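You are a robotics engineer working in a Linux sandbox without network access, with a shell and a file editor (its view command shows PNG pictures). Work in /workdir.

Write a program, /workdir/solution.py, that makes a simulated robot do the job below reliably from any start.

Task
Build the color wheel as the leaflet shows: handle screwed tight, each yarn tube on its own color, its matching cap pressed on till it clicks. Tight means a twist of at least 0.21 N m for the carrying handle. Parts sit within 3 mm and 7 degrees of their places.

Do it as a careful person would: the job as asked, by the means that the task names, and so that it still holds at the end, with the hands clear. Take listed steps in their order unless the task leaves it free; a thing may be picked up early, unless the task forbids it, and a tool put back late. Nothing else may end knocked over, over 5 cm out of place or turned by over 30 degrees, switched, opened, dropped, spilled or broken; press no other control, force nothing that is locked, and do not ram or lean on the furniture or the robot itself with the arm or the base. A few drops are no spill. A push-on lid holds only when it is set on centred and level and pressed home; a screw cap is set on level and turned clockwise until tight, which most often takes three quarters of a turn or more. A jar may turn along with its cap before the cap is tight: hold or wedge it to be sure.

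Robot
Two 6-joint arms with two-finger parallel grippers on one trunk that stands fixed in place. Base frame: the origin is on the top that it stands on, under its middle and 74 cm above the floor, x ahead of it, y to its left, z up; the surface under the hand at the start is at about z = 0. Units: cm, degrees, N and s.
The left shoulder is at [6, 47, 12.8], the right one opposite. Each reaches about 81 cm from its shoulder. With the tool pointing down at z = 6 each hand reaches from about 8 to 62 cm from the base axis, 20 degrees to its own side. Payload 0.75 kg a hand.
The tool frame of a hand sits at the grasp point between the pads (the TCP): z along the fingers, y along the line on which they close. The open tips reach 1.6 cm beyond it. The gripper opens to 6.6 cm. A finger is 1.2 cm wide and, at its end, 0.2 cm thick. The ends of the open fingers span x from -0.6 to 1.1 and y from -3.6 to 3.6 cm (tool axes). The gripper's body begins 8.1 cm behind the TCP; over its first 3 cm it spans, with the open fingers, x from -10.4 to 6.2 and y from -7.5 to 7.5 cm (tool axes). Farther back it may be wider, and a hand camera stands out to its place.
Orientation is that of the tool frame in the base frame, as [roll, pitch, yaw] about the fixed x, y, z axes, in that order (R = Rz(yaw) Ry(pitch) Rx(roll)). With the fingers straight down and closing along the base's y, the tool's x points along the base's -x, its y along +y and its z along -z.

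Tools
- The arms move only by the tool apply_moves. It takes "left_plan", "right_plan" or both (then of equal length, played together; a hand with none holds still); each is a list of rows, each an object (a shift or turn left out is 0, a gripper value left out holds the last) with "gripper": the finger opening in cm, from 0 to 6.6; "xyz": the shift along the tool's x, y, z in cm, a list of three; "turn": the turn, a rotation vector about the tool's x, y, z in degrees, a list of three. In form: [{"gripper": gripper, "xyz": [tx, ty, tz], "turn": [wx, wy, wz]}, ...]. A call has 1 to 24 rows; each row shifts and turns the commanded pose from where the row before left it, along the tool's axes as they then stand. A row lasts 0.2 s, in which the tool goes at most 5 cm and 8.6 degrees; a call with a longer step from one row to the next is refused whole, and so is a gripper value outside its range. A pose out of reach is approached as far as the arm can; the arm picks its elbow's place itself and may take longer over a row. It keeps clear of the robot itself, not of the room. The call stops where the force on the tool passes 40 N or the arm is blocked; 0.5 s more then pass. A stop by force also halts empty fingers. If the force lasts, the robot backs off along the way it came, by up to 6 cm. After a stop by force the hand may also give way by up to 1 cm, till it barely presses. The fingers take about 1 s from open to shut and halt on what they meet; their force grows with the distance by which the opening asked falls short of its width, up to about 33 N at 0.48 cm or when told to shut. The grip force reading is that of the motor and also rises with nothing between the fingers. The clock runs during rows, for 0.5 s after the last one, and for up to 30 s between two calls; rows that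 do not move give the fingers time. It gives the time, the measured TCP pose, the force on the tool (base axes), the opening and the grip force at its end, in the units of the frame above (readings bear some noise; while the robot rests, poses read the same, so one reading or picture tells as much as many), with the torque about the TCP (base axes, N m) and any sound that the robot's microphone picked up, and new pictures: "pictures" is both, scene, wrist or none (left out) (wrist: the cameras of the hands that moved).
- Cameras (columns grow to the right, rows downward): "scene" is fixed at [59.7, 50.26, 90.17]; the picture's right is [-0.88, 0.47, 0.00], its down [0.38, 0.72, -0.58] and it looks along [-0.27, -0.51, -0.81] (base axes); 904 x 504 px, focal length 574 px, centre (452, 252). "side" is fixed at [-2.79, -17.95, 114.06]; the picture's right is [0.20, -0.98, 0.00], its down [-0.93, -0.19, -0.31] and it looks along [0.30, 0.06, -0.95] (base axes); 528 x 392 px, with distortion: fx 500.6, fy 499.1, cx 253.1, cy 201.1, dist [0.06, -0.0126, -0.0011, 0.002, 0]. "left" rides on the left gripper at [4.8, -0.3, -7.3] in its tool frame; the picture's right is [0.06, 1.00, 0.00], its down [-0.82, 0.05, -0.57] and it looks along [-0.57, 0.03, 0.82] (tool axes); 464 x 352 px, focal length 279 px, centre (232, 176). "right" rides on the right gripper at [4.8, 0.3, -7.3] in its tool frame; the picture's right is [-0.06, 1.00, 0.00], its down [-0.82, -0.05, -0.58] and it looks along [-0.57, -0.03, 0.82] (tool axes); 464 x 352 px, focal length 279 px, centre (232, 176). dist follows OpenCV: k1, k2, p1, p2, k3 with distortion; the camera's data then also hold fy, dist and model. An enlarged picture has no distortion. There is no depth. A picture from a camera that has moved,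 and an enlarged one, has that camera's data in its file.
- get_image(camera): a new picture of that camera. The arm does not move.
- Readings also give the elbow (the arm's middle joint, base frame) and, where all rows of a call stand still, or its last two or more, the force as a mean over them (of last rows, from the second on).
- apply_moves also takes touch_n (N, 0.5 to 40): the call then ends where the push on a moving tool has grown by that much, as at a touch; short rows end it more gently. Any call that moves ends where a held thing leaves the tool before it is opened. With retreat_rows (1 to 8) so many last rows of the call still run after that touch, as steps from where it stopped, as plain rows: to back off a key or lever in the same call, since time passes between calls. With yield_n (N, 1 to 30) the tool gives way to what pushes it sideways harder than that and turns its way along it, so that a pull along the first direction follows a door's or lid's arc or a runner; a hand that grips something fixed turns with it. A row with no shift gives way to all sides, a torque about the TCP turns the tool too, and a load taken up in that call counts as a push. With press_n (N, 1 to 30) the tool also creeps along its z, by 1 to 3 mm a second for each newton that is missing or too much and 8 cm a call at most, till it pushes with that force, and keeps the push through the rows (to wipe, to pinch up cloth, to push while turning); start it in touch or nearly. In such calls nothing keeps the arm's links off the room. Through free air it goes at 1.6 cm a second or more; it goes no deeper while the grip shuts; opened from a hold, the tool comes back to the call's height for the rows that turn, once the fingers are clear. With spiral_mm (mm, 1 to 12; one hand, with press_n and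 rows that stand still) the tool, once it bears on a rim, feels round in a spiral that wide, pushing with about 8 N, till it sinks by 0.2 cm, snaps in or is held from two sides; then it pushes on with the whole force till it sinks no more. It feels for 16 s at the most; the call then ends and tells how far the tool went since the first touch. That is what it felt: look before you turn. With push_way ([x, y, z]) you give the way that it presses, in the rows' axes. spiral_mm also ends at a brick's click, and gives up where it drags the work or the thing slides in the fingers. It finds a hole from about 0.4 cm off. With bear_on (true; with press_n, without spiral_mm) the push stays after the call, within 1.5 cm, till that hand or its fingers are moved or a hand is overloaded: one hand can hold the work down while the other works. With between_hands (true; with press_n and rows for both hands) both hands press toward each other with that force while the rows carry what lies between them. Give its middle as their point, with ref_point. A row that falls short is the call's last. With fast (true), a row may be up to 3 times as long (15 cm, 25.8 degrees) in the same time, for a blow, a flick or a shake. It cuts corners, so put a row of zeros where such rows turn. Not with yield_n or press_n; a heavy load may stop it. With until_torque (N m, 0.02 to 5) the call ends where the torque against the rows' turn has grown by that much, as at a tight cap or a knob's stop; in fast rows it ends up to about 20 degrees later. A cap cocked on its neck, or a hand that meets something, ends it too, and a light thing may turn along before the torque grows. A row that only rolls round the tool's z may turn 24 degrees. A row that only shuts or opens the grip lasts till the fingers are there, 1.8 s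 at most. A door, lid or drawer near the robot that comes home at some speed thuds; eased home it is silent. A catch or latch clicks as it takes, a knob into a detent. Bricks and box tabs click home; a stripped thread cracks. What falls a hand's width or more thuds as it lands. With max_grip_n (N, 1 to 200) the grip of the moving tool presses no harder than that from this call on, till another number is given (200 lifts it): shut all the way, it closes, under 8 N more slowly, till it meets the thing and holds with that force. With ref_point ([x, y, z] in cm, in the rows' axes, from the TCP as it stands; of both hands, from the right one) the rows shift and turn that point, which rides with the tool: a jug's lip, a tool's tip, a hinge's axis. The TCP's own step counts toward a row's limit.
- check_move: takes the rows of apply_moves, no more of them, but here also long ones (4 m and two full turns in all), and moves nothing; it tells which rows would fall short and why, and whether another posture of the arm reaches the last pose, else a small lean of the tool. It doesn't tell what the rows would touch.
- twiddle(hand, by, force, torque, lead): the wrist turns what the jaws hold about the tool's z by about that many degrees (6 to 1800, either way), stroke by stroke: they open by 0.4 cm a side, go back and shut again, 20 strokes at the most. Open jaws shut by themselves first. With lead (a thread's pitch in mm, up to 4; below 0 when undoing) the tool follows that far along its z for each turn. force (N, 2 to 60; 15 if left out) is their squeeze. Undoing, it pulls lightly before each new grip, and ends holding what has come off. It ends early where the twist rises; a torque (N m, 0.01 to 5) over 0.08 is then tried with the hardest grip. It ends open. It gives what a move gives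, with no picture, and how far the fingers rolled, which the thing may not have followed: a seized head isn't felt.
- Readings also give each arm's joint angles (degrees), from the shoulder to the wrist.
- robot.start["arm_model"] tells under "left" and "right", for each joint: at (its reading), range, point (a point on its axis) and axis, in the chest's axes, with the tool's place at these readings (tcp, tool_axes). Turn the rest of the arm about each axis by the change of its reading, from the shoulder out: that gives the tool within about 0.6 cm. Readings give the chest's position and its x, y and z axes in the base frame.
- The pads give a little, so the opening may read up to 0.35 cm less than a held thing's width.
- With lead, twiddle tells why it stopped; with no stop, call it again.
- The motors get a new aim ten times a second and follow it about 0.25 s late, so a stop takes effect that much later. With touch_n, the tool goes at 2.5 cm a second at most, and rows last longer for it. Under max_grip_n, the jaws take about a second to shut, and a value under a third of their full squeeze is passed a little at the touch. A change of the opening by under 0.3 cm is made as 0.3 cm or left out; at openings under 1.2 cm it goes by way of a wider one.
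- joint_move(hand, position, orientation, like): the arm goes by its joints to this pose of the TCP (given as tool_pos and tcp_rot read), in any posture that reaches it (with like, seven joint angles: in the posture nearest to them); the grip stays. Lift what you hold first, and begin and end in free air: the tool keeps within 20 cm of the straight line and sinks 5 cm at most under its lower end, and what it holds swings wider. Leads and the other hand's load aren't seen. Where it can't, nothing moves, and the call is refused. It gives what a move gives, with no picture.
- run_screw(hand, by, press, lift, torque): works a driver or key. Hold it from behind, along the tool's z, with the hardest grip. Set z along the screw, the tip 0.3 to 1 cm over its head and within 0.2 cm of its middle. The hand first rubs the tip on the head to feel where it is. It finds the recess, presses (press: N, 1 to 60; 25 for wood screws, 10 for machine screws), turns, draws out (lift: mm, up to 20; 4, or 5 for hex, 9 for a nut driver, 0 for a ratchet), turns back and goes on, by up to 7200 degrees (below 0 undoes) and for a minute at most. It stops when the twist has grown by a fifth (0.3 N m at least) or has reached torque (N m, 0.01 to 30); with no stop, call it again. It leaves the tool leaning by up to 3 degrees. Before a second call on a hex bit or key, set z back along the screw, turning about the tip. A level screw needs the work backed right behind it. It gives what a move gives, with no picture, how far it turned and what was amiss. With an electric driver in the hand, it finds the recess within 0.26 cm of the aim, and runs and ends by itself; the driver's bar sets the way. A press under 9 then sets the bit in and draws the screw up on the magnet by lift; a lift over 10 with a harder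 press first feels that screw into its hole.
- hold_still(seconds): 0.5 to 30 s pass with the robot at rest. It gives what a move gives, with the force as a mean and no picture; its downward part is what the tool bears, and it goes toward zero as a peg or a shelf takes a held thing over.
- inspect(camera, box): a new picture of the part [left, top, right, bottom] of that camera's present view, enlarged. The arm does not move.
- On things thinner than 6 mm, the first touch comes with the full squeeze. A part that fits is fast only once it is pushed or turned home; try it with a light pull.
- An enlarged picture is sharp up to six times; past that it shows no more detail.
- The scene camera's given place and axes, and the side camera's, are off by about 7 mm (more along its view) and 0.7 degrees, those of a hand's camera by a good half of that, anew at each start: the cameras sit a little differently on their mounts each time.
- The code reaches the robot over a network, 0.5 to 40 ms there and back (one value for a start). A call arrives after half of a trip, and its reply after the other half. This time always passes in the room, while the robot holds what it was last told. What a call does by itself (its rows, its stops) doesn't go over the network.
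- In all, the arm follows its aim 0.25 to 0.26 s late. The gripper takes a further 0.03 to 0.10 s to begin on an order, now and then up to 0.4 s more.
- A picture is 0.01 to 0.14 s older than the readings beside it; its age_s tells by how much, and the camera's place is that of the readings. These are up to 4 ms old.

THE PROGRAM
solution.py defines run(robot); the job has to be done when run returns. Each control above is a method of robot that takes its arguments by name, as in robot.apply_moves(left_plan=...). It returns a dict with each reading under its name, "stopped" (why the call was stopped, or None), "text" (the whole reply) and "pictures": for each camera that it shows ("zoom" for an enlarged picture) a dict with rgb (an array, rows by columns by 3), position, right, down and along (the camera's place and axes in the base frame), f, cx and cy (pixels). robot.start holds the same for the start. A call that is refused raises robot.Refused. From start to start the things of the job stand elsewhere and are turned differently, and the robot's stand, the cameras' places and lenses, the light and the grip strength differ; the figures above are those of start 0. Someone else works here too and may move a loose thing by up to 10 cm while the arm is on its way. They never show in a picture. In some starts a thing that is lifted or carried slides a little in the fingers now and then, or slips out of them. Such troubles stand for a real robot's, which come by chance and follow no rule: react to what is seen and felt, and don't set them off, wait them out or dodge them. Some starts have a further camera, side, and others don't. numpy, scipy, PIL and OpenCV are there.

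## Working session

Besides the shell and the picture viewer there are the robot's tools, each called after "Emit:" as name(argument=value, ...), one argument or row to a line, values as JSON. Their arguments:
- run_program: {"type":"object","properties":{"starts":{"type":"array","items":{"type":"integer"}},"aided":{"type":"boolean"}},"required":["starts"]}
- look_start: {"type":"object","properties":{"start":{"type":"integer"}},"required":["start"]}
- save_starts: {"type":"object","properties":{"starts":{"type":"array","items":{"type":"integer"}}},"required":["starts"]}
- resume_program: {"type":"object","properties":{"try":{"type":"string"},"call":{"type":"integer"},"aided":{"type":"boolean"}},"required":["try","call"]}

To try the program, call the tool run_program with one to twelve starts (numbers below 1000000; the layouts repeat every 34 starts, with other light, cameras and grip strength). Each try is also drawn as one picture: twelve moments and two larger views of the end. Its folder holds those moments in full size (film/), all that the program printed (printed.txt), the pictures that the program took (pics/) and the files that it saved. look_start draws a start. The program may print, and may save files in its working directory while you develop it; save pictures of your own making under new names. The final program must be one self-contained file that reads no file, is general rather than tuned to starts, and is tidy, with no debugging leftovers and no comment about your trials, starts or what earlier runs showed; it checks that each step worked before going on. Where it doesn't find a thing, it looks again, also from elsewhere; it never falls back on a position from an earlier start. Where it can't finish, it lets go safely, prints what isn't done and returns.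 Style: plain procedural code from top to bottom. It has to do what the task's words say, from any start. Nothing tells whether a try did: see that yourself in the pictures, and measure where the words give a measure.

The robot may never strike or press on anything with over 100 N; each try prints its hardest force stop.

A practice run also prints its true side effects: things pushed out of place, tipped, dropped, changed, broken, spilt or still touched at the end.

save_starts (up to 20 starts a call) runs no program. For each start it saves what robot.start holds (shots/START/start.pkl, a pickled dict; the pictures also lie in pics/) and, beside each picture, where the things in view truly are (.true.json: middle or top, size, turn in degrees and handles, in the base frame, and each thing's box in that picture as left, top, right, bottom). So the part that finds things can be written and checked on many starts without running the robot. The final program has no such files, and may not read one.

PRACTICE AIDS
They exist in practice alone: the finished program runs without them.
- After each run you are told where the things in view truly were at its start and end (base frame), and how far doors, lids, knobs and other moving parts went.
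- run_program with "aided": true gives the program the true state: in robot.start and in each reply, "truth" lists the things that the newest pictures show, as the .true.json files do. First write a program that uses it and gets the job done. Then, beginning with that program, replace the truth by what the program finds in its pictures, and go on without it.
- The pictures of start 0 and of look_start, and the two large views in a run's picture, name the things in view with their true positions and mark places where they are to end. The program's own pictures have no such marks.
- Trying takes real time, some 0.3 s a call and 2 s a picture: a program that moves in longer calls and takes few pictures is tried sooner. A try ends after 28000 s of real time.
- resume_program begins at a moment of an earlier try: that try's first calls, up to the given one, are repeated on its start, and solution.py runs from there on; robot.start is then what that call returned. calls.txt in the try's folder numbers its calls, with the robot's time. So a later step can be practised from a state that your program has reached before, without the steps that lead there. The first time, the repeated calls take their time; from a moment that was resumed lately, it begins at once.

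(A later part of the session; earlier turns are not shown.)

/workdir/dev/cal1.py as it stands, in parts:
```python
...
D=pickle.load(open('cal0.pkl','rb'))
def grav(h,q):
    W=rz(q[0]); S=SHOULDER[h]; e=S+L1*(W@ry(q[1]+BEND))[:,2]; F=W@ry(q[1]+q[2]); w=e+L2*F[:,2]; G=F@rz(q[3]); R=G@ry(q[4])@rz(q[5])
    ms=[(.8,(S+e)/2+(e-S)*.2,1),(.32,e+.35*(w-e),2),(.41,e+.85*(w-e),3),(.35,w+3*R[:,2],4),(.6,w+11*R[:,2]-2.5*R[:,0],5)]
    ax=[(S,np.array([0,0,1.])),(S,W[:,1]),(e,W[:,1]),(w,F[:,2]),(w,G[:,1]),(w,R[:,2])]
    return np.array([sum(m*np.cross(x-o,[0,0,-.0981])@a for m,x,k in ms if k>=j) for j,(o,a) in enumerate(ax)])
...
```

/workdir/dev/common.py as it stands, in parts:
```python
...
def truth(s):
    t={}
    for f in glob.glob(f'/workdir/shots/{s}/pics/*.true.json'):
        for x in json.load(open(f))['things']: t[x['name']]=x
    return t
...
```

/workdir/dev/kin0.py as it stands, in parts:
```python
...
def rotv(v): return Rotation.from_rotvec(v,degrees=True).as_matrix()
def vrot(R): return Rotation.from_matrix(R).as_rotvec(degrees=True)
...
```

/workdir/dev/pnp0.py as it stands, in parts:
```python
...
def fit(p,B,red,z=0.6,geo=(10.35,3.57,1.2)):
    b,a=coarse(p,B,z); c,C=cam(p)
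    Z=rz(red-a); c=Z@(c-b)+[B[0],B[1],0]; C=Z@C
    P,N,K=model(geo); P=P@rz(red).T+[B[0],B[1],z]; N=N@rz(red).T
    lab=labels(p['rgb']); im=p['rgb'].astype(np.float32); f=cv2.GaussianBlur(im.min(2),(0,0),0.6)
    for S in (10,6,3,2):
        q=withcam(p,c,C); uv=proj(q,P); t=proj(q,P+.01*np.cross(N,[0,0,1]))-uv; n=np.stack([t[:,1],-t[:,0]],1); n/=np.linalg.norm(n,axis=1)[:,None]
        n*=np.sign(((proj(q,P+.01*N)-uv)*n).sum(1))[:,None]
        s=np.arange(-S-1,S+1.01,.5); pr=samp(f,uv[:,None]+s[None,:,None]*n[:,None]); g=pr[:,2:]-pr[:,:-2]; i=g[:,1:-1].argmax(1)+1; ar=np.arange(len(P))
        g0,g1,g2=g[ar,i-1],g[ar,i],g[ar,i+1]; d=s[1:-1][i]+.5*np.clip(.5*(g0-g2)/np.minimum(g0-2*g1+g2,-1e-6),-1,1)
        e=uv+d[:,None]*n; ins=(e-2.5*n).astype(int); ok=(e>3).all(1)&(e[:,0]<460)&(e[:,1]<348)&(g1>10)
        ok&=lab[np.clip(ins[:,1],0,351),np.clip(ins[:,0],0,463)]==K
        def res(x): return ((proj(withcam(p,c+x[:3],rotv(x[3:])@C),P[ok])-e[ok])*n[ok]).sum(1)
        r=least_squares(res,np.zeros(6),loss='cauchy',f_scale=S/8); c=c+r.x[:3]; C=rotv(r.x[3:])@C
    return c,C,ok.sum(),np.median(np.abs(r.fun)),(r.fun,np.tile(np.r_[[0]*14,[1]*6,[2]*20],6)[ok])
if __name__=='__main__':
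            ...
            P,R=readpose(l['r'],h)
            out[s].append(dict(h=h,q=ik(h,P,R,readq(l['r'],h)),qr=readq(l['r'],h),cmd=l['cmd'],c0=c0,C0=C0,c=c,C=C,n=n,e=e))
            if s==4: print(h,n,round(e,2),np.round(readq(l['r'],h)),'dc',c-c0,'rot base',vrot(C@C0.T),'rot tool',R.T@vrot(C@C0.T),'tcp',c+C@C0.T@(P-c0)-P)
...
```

```bash
cd /workdir/dev; cat > cal3.py <<'E'
from cal1 import *
MP={'left':np.array([4.75,-.285,-7.25]),'right':np.array([4.75,.285,-7.25])}
MR={'left':rz(176.55)@ry(35.1)@rz(-90),'right':rz(-176.55)@ry(35.1)@rz(-90)}
def fk2(h,q,l):
    W=rz(q[0]); e=SHOULDER[h]+(L1+l[0])*(W@ry(q[1]+BEND))[:,2]; F=W@ry(q[1]+q[2]); w=e+(L2+l[1])*F[:,2]
    R=F@rz(q[3])@ry(q[4])@rz(q[5]); return w+L3*R[:,2],R
for mode in ('w','wz','wzl','wzt','wzg','wzb','wzk','wzs','wzd','wzsgb'):
  tot=[]; print('==',mode)
  for s in D:
    B=np.array(truth(s)['color wheel base']['centre'])*[1,1,0]+[0,0,.6]
    for h in ('left','right'):
        L=[d for d in D[s] if d['h']==h]
        Q=[]
        for d in L:
            R=d['C0']@MR[h].T; u,_,v=np.linalg.svd(R); R=u@v; Q.append(ik(h,d['c0']-R@MP[h],R,d['q']))
        G=[grav(h,q) for q in Q]; Qm=np.mean(Q,0); dirs=np.sign(np.diff([np.array([0,-35,100,0,100,0.])]+[d['cmd'] for d in L],axis=0))
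        def res(x,prior=True):
            o=[]
            for d,q,g,di in zip(L,Q,G,dirs):
                dq=x[:6].copy()
                if 'g' in mode: dq=dq+x[19:25]*g
                if 'b' in mode: dq=dq+x[25:31]*np.tanh(g/.02)
                if 'k' in mode: dq=dq+x[31:37]*(q-Qm)/100
                if 'd' in mode: dq=dq+x[31:37]*di
                p,R=fk2(h,q+dq,x[17:19]*('l' in mode)); c=p+R@(MP[h]+x[6:9]); C=R@rotv(x[9:12])@MR[h]
                if 't' in mode: c=c+[x[12],x[13],0]
                if 'z' in mode: c=c+[0,0,x[14]]
                Z=rz(x[15]); c=B+Z@(c-B)*(1+x[16]/100*('s' in mode)); C=Z@C
                r=vrot(d['C']@C.T); look=d['C'][:,2]*30
                o.append(np.r_[(d['c']-c+np.cross(np.radians(r),look)),r])
            o=np.array(o)
            if not prior: return o
            return np.r_[(o/[.04,.04,.04,.12,.12,.05]).ravel(),x[:6]/2,x[6:9]/.4,x[9:12]/.4,x[12:15]/.4,x[15]/.3,x[16]/1,x[17:19]/.4,x[19:25]/.5,x[25:31]/.3,x[31:37]/1]
        r=least_squares(res,np.zeros(37)); x=r.x; tot.append(res(x,False))
        if len(mode)>1: print(s,h[0],'cost %.0f'%r.cost,'z %.2f yaw %.2f'%(x[14],x[15]),*[x[v] for k,v in dict(l=slice(17,19),t=slice(12,14),g=slice(20,25),b=slice(26,31),k=slice(31,37),d=slice(31,37),s=slice(16,17)).items() if k in mode])
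  print(np.concatenate(tot).std(0)*10)
E
python3 cal3.py
```

```text
== w
[0.67 0.74 0.81 2.72 1.96 0.6 ]
== wz
4 l cost 205 z -0.71 yaw 0.03
4 r cost 107 z -0.27 yaw -0.52
8 l cost 121 z -0.64 yaw 0.62
8 r cost 60 z -0.23 yaw 0.07
10 l cost 139 z -0.54 yaw -0.77
10 r cost 242 z -0.60 yaw 0.36
23 l cost 91 z -0.65 yaw 0.11
23 r cost 197 z 0.05 yaw 0.75
[0.43 0.55 0.85 1.65 1.83 0.41]
== wzl
4 l cost 100 z -0.60 yaw 0.02 [-0.11 -0.3 ]
4 r cost 100 z -0.37 yaw -0.52 [0.09 0.05]
8 l cost 86 z -0.62 yaw 0.63 [-0.05 -0.19]
8 r cost 42 z -0.36 yaw 0.07 [0.08 0.1 ]
10 l cost 127 z -0.50 yaw -0.83 [-0.04 -0.12]
10 r cost 180 z -0.37 yaw 0.40 [-0.29 -0.21]
23 l cost 88 z -0.59 yaw 0.11 [-0.04 -0.04]
23 r cost 95 z -0.19 yaw 0.69 [0.29 0.26]
[0.37 0.36 0.66 1.55 1.71 0.4 ]
== wzt
4 l cost 82 z -0.41 yaw 0.01 [-0.25  0.36]
4 r cost 103 z -0.34 yaw -0.19 [-0.25  0.23]
8 l cost 73 z -0.48 yaw 0.17 [-0.47 -0.04]
8 r cost 50 z -0.36 yaw 0.03 [0.11 0.1 ]
10 l cost 114 z -0.41 yaw -0.31 [0.45 0.38]
10 r cost 166 z -0.32 yaw 0.10 [ 0.1  -0.44]
23 l cost 78 z -0.50 yaw 0.03 [-0.13  0.12]
23 r cost 119 z -0.23 yaw 0.23 [0.56 0.12]
[0.38 0.37 0.62 1.54 1.73 0.39]
== wzg
4 l cost 76 z -0.97 yaw -0.00 [ 0.08 -0.27 -0.46 -0.27 -0.91]
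4 r cost 90 z -0.48 yaw -0.52 [ 0.    0.19 -0.46 -0.41 -0.93]
8 l cost 57 z -0.92 yaw 0.63 [ 0.05 -0.17 -0.46 -0.19 -0.87]
8 r cost 50 z -0.27 yaw 0.08 [-0.01  0.27 -0.12 -0.26 -0.46]
10 l cost 90 z -0.74 yaw -0.82 [ 0.01 -0.76 -0.2   0.16 -0.76]
10 r cost 161 z -0.91 yaw 0.31 [ 0.07 -0.18 -0.63 -0.26 -0.51]
23 l cost 72 z -0.79 yaw 0.12 [ 0.02  0.01 -0.26 -0.47 -0.38]
23 r cost 147 z -0.07 yaw 0.82 [-0.05  0.17 -0.52 -0.12 -1.06]
[0.39 0.47 0.58 1.27 1.34 0.42]
== wzb
4 l cost 190 z -0.77 yaw 0.08 [-0.01  0.   -0.04 -0.08 -0.06]
4 r cost 98 z -0.37 yaw -0.53 [ 0.    0.01 -0.05 -0.01 -0.06]
8 l cost 104 z -0.77 yaw 0.65 [ 0.   -0.01 -0.06 -0.06 -0.07]
8 r cost 57 z -0.24 yaw 0.07 [ 0.01 -0.   -0.01 -0.04 -0.04]
10 l cost 136 z -0.58 yaw -0.77 [-0.01 -0.   -0.02 -0.03 -0.03]
10 r cost 222 z -0.77 yaw 0.36 [-0.02  0.   -0.1  -0.04 -0.07]
23 l cost 85 z -0.65 yaw 0.15 [-0.01  0.01 -0.01 -0.05 -0.03]
23 r cost 175 z -0.03 yaw 0.83 [ 0.02 -0.03 -0.05  0.05 -0.06]
[0.44 0.51 0.84 1.49 1.63 0.45]
== wzk
4 l cost 80 z -0.82 yaw -0.04 [0.52 1.   0.09 0.16 0.16 0.03]
4 r cost 88 z -0.28 yaw -0.52 [0.57 0.71 0.68 0.34 0.3  0.01]
8 l cost 56 z -0.77 yaw 0.64 [ 0.43  0.87  0.24  0.3   0.17 -0.01]
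8 r cost 42 z -0.11 yaw 0.07 [ 0.34  0.67  0.71  0.03  0.31 -0.  ]
10 l cost 99 z -0.42 yaw -0.85 [ 0.25  1.15  0.51 -0.38 -0.05  0.02]
10 r cost 131 z -0.85 yaw 0.33 [0.83 1.06 0.16 0.37 0.16 0.08]
23 l cost 56 z -0.62 yaw 0.02 [0.94 1.4  0.89 0.17 0.4  0.05]
23 r cost 118 z 0.14 yaw 0.74 [-0.17  0.51  1.13  0.43  0.64 -0.02]
[0.36 0.37 0.51 1.35 1.45 0.5 ]
== wzs
4 l cost 134 z -0.68 yaw 0.00 [2.62]
4 r cost 98 z -0.27 yaw -0.52 [0.96]
8 l cost 78 z -0.61 yaw 0.61 [1.81]
8 r cost 44 z -0.19 yaw 0.06 [1.12]
10 l cost 103 z -0.56 yaw -0.78 [1.9]
10 r cost 221 z -0.61 yaw 0.36 [1.45]
23 l cost 50 z -0.62 yaw 0.11 [1.76]
23 r cost 187 z 0.06 yaw 0.75 [0.94]
[0.35 0.52 0.62 1.63 1.84 0.42]
== wzd
4 l cost 164 z -0.74 yaw -0.03 [0.02 0.08 0.   0.02 0.03 0.  ]
4 r cost 101 z -0.32 yaw -0.52 [ 0.01 -0.01  0.    0.04 -0.    0.01]
8 l cost 106 z -0.68 yaw 0.61 [ 0.01  0.02 -0.03  0.03  0.   -0.  ]
8 r cost 57 z -0.23 yaw 0.06 [-0.   -0.02 -0.01  0.   -0.01  0.  ]
10 l cost 132 z -0.56 yaw -0.76 [0.01 0.04 0.01 0.01 0.01 0.01]
10 r cost 225 z -0.63 yaw 0.38 [ 0.03 -0.02 -0.05  0.01 -0.    0.01]
23 l cost 89 z -0.65 yaw 0.10 [0.02 0.01 0.01 0.01 0.   0.01]
23 r cost 157 z 0.01 yaw 0.83 [ 0.02  0.02  0.08  0.07  0.02 -0.03]
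[0.42 0.5  0.79 1.64 1.73 0.39]
== wzsgb
4 l cost 56 z -0.94 yaw 0.00 [ 0.06 -0.2  -0.42 -0.33 -0.35] [-0.02  0.02 -0.01 -0.01 -0.04] [1.49]
4 r cost 78 z -0.48 yaw -0.51 [-0.02  0.11 -0.53 -0.42 -0.35] [ 0.01 -0.01  0.01  0.02 -0.05] [1.12]
8 l cost 37 z -0.88 yaw 0.63 [ 0.04 -0.12 -0.48 -0.14 -0.41] [-0.01  0.    0.02 -0.02 -0.05] [1.28]
8 r cost 32 z -0.24 yaw 0.08 [-0.02  0.14 -0.26 -0.1  -0.15] [ 0.01 -0.02  0.01 -0.02 -0.04] [1.24]
10 l cost 73 z -0.75 yaw -0.79 [-0.01 -0.74 -0.18  0.06 -0.06] [-0.01  0.07 -0.03  0.02 -0.06] [1.33]
10 r cost 142 z -0.94 yaw 0.30 [ 0.07 -0.19 -0.6   0.01  0.35] [-0.03  0.02 -0.   -0.03 -0.09] [1.16]
23 l cost 34 z -0.76 yaw 0.11 [ 0.02 -0.09 -0.28 -0.27 -0.2 ] [-0.02  0.02  0.    0.   -0.02] [1.72]
23 r cost 115 z -0.08 yaw 0.82 [-0.07  0.16 -0.47 -0.3  -0.51] [ 0.04 -0.04 -0.03  0.02 -0.04] [1.86]
[0.31 0.39 0.39 1.29 1.34 0.43]
```

```bash
cd /workdir/dev; python3 - <<'E'
import re
s=open('pnp0.py').read()
s=s.replace("return c,C,ok.sum(),np.median(np.abs(r.fun)),(r.fun,np.tile(np.r_[[0]*14,[1]*6,[2]*20],6)[ok])","return c,C,ok.sum(),np.median(np.abs(r.fun)),(r.fun,np.tile(np.r_[[0]*14,[1]*6,[2]*20],6)[ok],P[ok],N[ok],e[ok],n[ok])")
s=s.replace("n=n,e=e))","n=n,e=e,rs=rs))")
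open('pnp0.py','w').write(s)
E
python3 pnp0.py >/dev/null; cat > cal4.py <<'E'
from cal1 import *
MP={'left':np.array([4.75,-.285,-7.25]),'right':np.array([4.75,.285,-7.25])}
MR={'left':rz(176.55)@ry(35.1)@rz(-90),'right':rz(-176.55)@ry(35.1)@rz(-90)}
def fk2(h,q,l):
    W=rz(q[0]); e=SHOULDER[h]+(L1+l[0])*(W@ry(q[1]+BEND))[:,2]; F=W@ry(q[1]+q[2]); w=e+(L2+l[1])*F[:,2]
    R=F@rz(q[3])@ry(q[4])@rz(q[5]); return w+L3*R[:,2],R
import sys
for mode in sys.argv[1:]:
  tot=[]; print('==',mode)
  for s in D:
    B=np.array(truth(s)['color wheel base']['centre'])*[1,1,0]+[0,0,.6]
    for h in ('left','right'):
        L=[d for d in D[s] if d['h']==h]
        Q=[]
        for d in L:
            R=d['C0']@MR[h].T; u,_,v=np.linalg.svd(R); R=u@v; Q.append(ik(h,d['c0']-R@MP[h],R,d['q']))
        G=[grav(h,q) for q in Q]; Qm=np.mean(Q,0)
        def res(x,prior=True):
            o=[]
            for d,q,g in zip(L,Q,G):
                dq=x[:6].copy()
                if 'g' in mode: dq=dq+x[19:25]*g
                if 'b' in mode: dq=dq+x[25:31]*np.tanh(g/.02)
                p,R=fk2(h,q+dq,x[17:19]*('l' in mode)); c=p+R@(MP[h]+x[6:9]); C=R@rotv(x[9:12])@MR[h]
                if 't' in mode: c=c+[x[12],x[13],0]
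                c=c+[0,0,x[14]]
                _,k,P,N,e,n=d['rs']
                P=B+(P+N*x[34:37][k][:,None]*.1-B)@rz(-x[15]).T*(1+x[16]/100*('s' in mode))
                X=(P-c)@C; u=X[:,:2]/X[:,2:]
                if 'k' in mode: u=u*(1+x[32]/100*(u*u).sum(1))[:,None]
                uv=279.4*(1+x[31]/100*('f' in mode))*u+[232,176]
                o.append(((uv-e)*n).sum(1))
            o=np.concatenate(o)
            if not prior: return o
            return np.r_[o/.3/4,x[:6]/2,x[6:9]/.4,x[9:12]/.4,x[12:15]/.4,x[15]/.3,x[16]/1,x[17:19]/.4,x[19:25]/.5,x[25:31]/.3,x[31:37]/2]
        r=least_squares(res,np.zeros(37),loss='soft_l1',f_scale=.7); x=r.x; tot.append(res(x,False))
        print(s,h[0],'med %.3f'%np.median(np.abs(tot[-1])),'z %.2f yaw %.2f'%(x[14],x[15]),'camz %.2f'%x[8],x[34:37]*.1,*[k+str(x[v]) for k,v in dict(l=slice(17,19),t=slice(12,14),g=slice(20,25),b=slice(26,31),f=slice(31,32),k=slice(32,33),s=slice(16,17)).items() if k in mode])
  print(np.median(np.abs(np.concatenate(tot))))
E
python3 cal4.py z f sfk tf tfg lfg
```

```text
== z
4 l med 0.303 z -0.03 yaw 0.18 camz -0.69 [-0.18  0.06 -0.01]
4 r med 0.190 z -0.32 yaw -0.10 camz 0.79 [-0.1   0.03 -0.  ]
8 l med 0.211 z -0.35 yaw 0.60 camz -0.20 [-0.12  0.04 -0.  ]
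8 r med 0.184 z -0.54 yaw 0.25 camz 0.02 [-0.09  0.03 -0.  ]
10 l med 0.181 z -0.40 yaw -0.18 camz -0.45 [-0.15  0.04 -0.02]
10 r med 0.219 z -0.43 yaw -0.18 camz 0.14 [-0.18  0.05 -0.02]
23 l med 0.199 z -0.31 yaw 0.31 camz -0.39 [-0.16  0.04 -0.02]
23 r med 0.403 z -0.70 yaw 0.19 camz 0.83 [-0.15  0.01 -0.04]
0.22354381479690072
== f
4 l med 0.288 z -0.05 yaw 0.19 camz -0.26 [-0.15  0.05 -0.01] f[-2.3]
4 r med 0.190 z -0.33 yaw -0.11 camz 0.92 [-0.09  0.03 -0.  ] f[-0.69]
8 l med 0.207 z -0.37 yaw 0.59 camz 0.04 [-0.09  0.03 -0.  ] f[-1.31]
8 r med 0.182 z -0.55 yaw 0.25 camz 0.09 [-0.08  0.03 -0.  ] f[-0.37]
10 l med 0.174 z -0.44 yaw -0.19 camz -0.30 [-0.13  0.03 -0.02] f[-0.87]
10 r med 0.215 z -0.48 yaw -0.18 camz 0.37 [-0.16  0.04 -0.02] f[-1.12]
23 l med 0.193 z -0.34 yaw 0.30 camz -0.16 [-0.15  0.04 -0.02] f[-1.23]
23 r med 0.400 z -0.69 yaw 0.18 camz 0.77 [-0.15  0.01 -0.04] f[0.38]
0.2194504533585932
== sfk
4 l med 0.285 z -0.03 yaw 0.19 camz -0.15 [-0.04  0.01 -0.01] f[-2.53] k[-1.08] s[-1.07]
4 r med 0.190 z -0.33 yaw -0.12 camz 0.89 [-0.05  0.01 -0.  ] f[-0.63] k[0.35] s[-0.36]
8 l med 0.206 z -0.37 yaw 0.59 camz 0.05 [-0.06  0.02 -0.  ] f[-1.34] k[-0.12] s[-0.27]
8 r med 0.181 z -0.58 yaw 0.25 camz 0.06 [-0.05  0.01 -0.  ] f[-0.31] k[0.47] s[-0.31]
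10 l med 0.172 z -0.40 yaw -0.19 camz -0.22 [-0.08  0.02 -0.02] f[-1.05] k[-0.73] s[-0.44]
10 r med 0.215 z -0.48 yaw -0.18 camz 0.28 [-0.1   0.02 -0.02] f[-0.91] k[0.89] s[-0.61]
23 l med 0.193 z -0.34 yaw 0.31 camz -0.16 [-0.11  0.02 -0.02] f[-1.24] k[-0.08] s[-0.37]
23 r med 0.402 z -0.71 yaw 0.19 camz 0.58 [ 0.01 -0.05 -0.04] f[0.85] k[1.81] s[-1.58]
0.21883099016822954
== tf
4 l med 0.152 z -0.41 yaw 0.07 camz -0.40 [-0.1   0.03 -0.01] t[-0.34  0.14] f[-1.25]
4 r med 0.186 z -0.26 yaw -0.04 camz 0.92 [-0.1   0.03 -0.  ] t[-0.03  0.09] f[-0.72]
8 l med 0.162 z -0.50 yaw 0.13 camz 0.06 [-0.07  0.02 -0.  ] t[-0.45 -0.15] f[-1.25]
8 r med 0.146 z -0.37 yaw 0.10 camz 0.08 [-0.11  0.04 -0.  ] t[0.27 0.04] f[-0.59]
10 l med 0.174 z -0.47 yaw -0.08 camz -0.29 [-0.12  0.03 -0.02] t[0.11 0.06] f[-0.9]
10 r med 0.188 z -0.45 yaw -0.09 camz 0.36 [-0.11  0.03 -0.02] t[-0.25 -0.07] f[-1.28]
23 l med 0.150 z -0.48 yaw 0.08 camz -0.13 [-0.12  0.03 -0.02] t[-0.24  0.06] f[-1.11]
23 r med 0.166 z -0.40 yaw 0.08 camz 0.74 [-0.16  0.01 -0.04] t[0.44 0.3 ] f[-1.08]
0.16503408380893325
== tfg
4 l med 0.143 z -0.56 yaw 0.07 camz -0.55 [-0.1   0.03 -0.01] t[-0.31  0.14] g[ 0.01 -0.03 -0.21 -0.14 -0.14] f[-0.93]
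4 r med 0.181 z -0.38 yaw -0.03 camz 0.84 [-0.1   0.03 -0.  ] t[-0.03  0.07] g[-0.01 -0.26 -0.2   0.14 -0.58] f[-0.68]
8 l med 0.157 z -0.65 yaw 0.13 camz -0.04 [-0.08  0.03 -0.  ] t[-0.42 -0.17] g[ 0.01  0.01 -0.11 -0.17 -0.45] f[-1.05]
8 r med 0.144 z -0.33 yaw 0.09 camz 0.15 [-0.1   0.03 -0.  ] t[0.29 0.08] g[ 0.01 -0.01  0.19 -0.01 -0.14] f[-0.71]
10 l med 0.166 z -0.75 yaw -0.08 camz -0.50 [-0.11  0.03 -0.02] t[ 0.15 -0.04] g[ 0.02 -0.06 -0.2  -0.43  0.08] f[-0.77]
10 r med 0.187 z -0.45 yaw -0.09 camz 0.30 [-0.09  0.02 -0.02] t[-0.27 -0.13] g[-0.02 -0.03 -0.16 -0.08  0.14] f[-1.27]
23 l med 0.148 z -0.43 yaw 0.08 camz -0.10 [-0.12  0.03 -0.02] t[-0.25  0.08] g[-0.    0.03  0.03  0.03  0.28] f[-1.16]
23 r med 0.162 z -0.45 yaw 0.08 camz 0.67 [-0.15  0.01 -0.04] t[0.42 0.27] g[-0.02 -0.03 -0.22 -0.16 -0.57] f[-1.16]
0.16085957021258407
== lfg
4 l med 0.144 z -0.62 yaw 0.27 camz -0.61 [-0.16  0.05 -0.01] l[-0.16 -0.18] g[ 0.01 -0.04 -0.21 -0.14 -0.14] f[-0.96]
4 r med 0.180 z -0.36 yaw -0.09 camz 0.86 [-0.1   0.03 -0.  ] l[ 0.04 -0.03] g[-0.03 -0.24 -0.22  0.11 -0.52] f[-0.75]
8 l med 0.155 z -0.69 yaw 0.63 camz -0.07 [-0.1   0.04 -0.  ] l[-0.07 -0.01] g[ 0.03  0.04 -0.12 -0.2  -0.54] f[-1.04]
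8 r med 0.144 z -0.29 yaw 0.29 camz 0.21 [-0.07  0.02 -0.  ] l[0.11 0.07] g[-0.   -0.    0.18 -0.01 -0.11] f[-0.78]
10 l med 0.166 z -0.74 yaw -0.21 camz -0.49 [-0.1   0.02 -0.02] l[0.02 0.1 ] g[ 0.03 -0.03 -0.22 -0.44  0.09] f[-0.73]
10 r med 0.188 z -0.51 yaw -0.32 camz 0.22 [-0.14  0.04 -0.02] l[-0.14 -0.07] g[-0.   -0.02 -0.17 -0.09  0.17] f[-1.21]
23 l med 0.150 z -0.46 yaw 0.28 camz -0.11 [-0.15  0.04 -0.02] l[-0.08 -0.15] g[-0.02  0.03  0.02  0.01  0.4 ] f[-1.29]
23 r med 0.162 z -0.36 yaw 0.36 camz 0.77 [-0.07 -0.02 -0.04] l[0.25 0.31] g[-0.   -0.04 -0.24 -0.13 -0.64] f[-1.06]
0.16051481362594228
```

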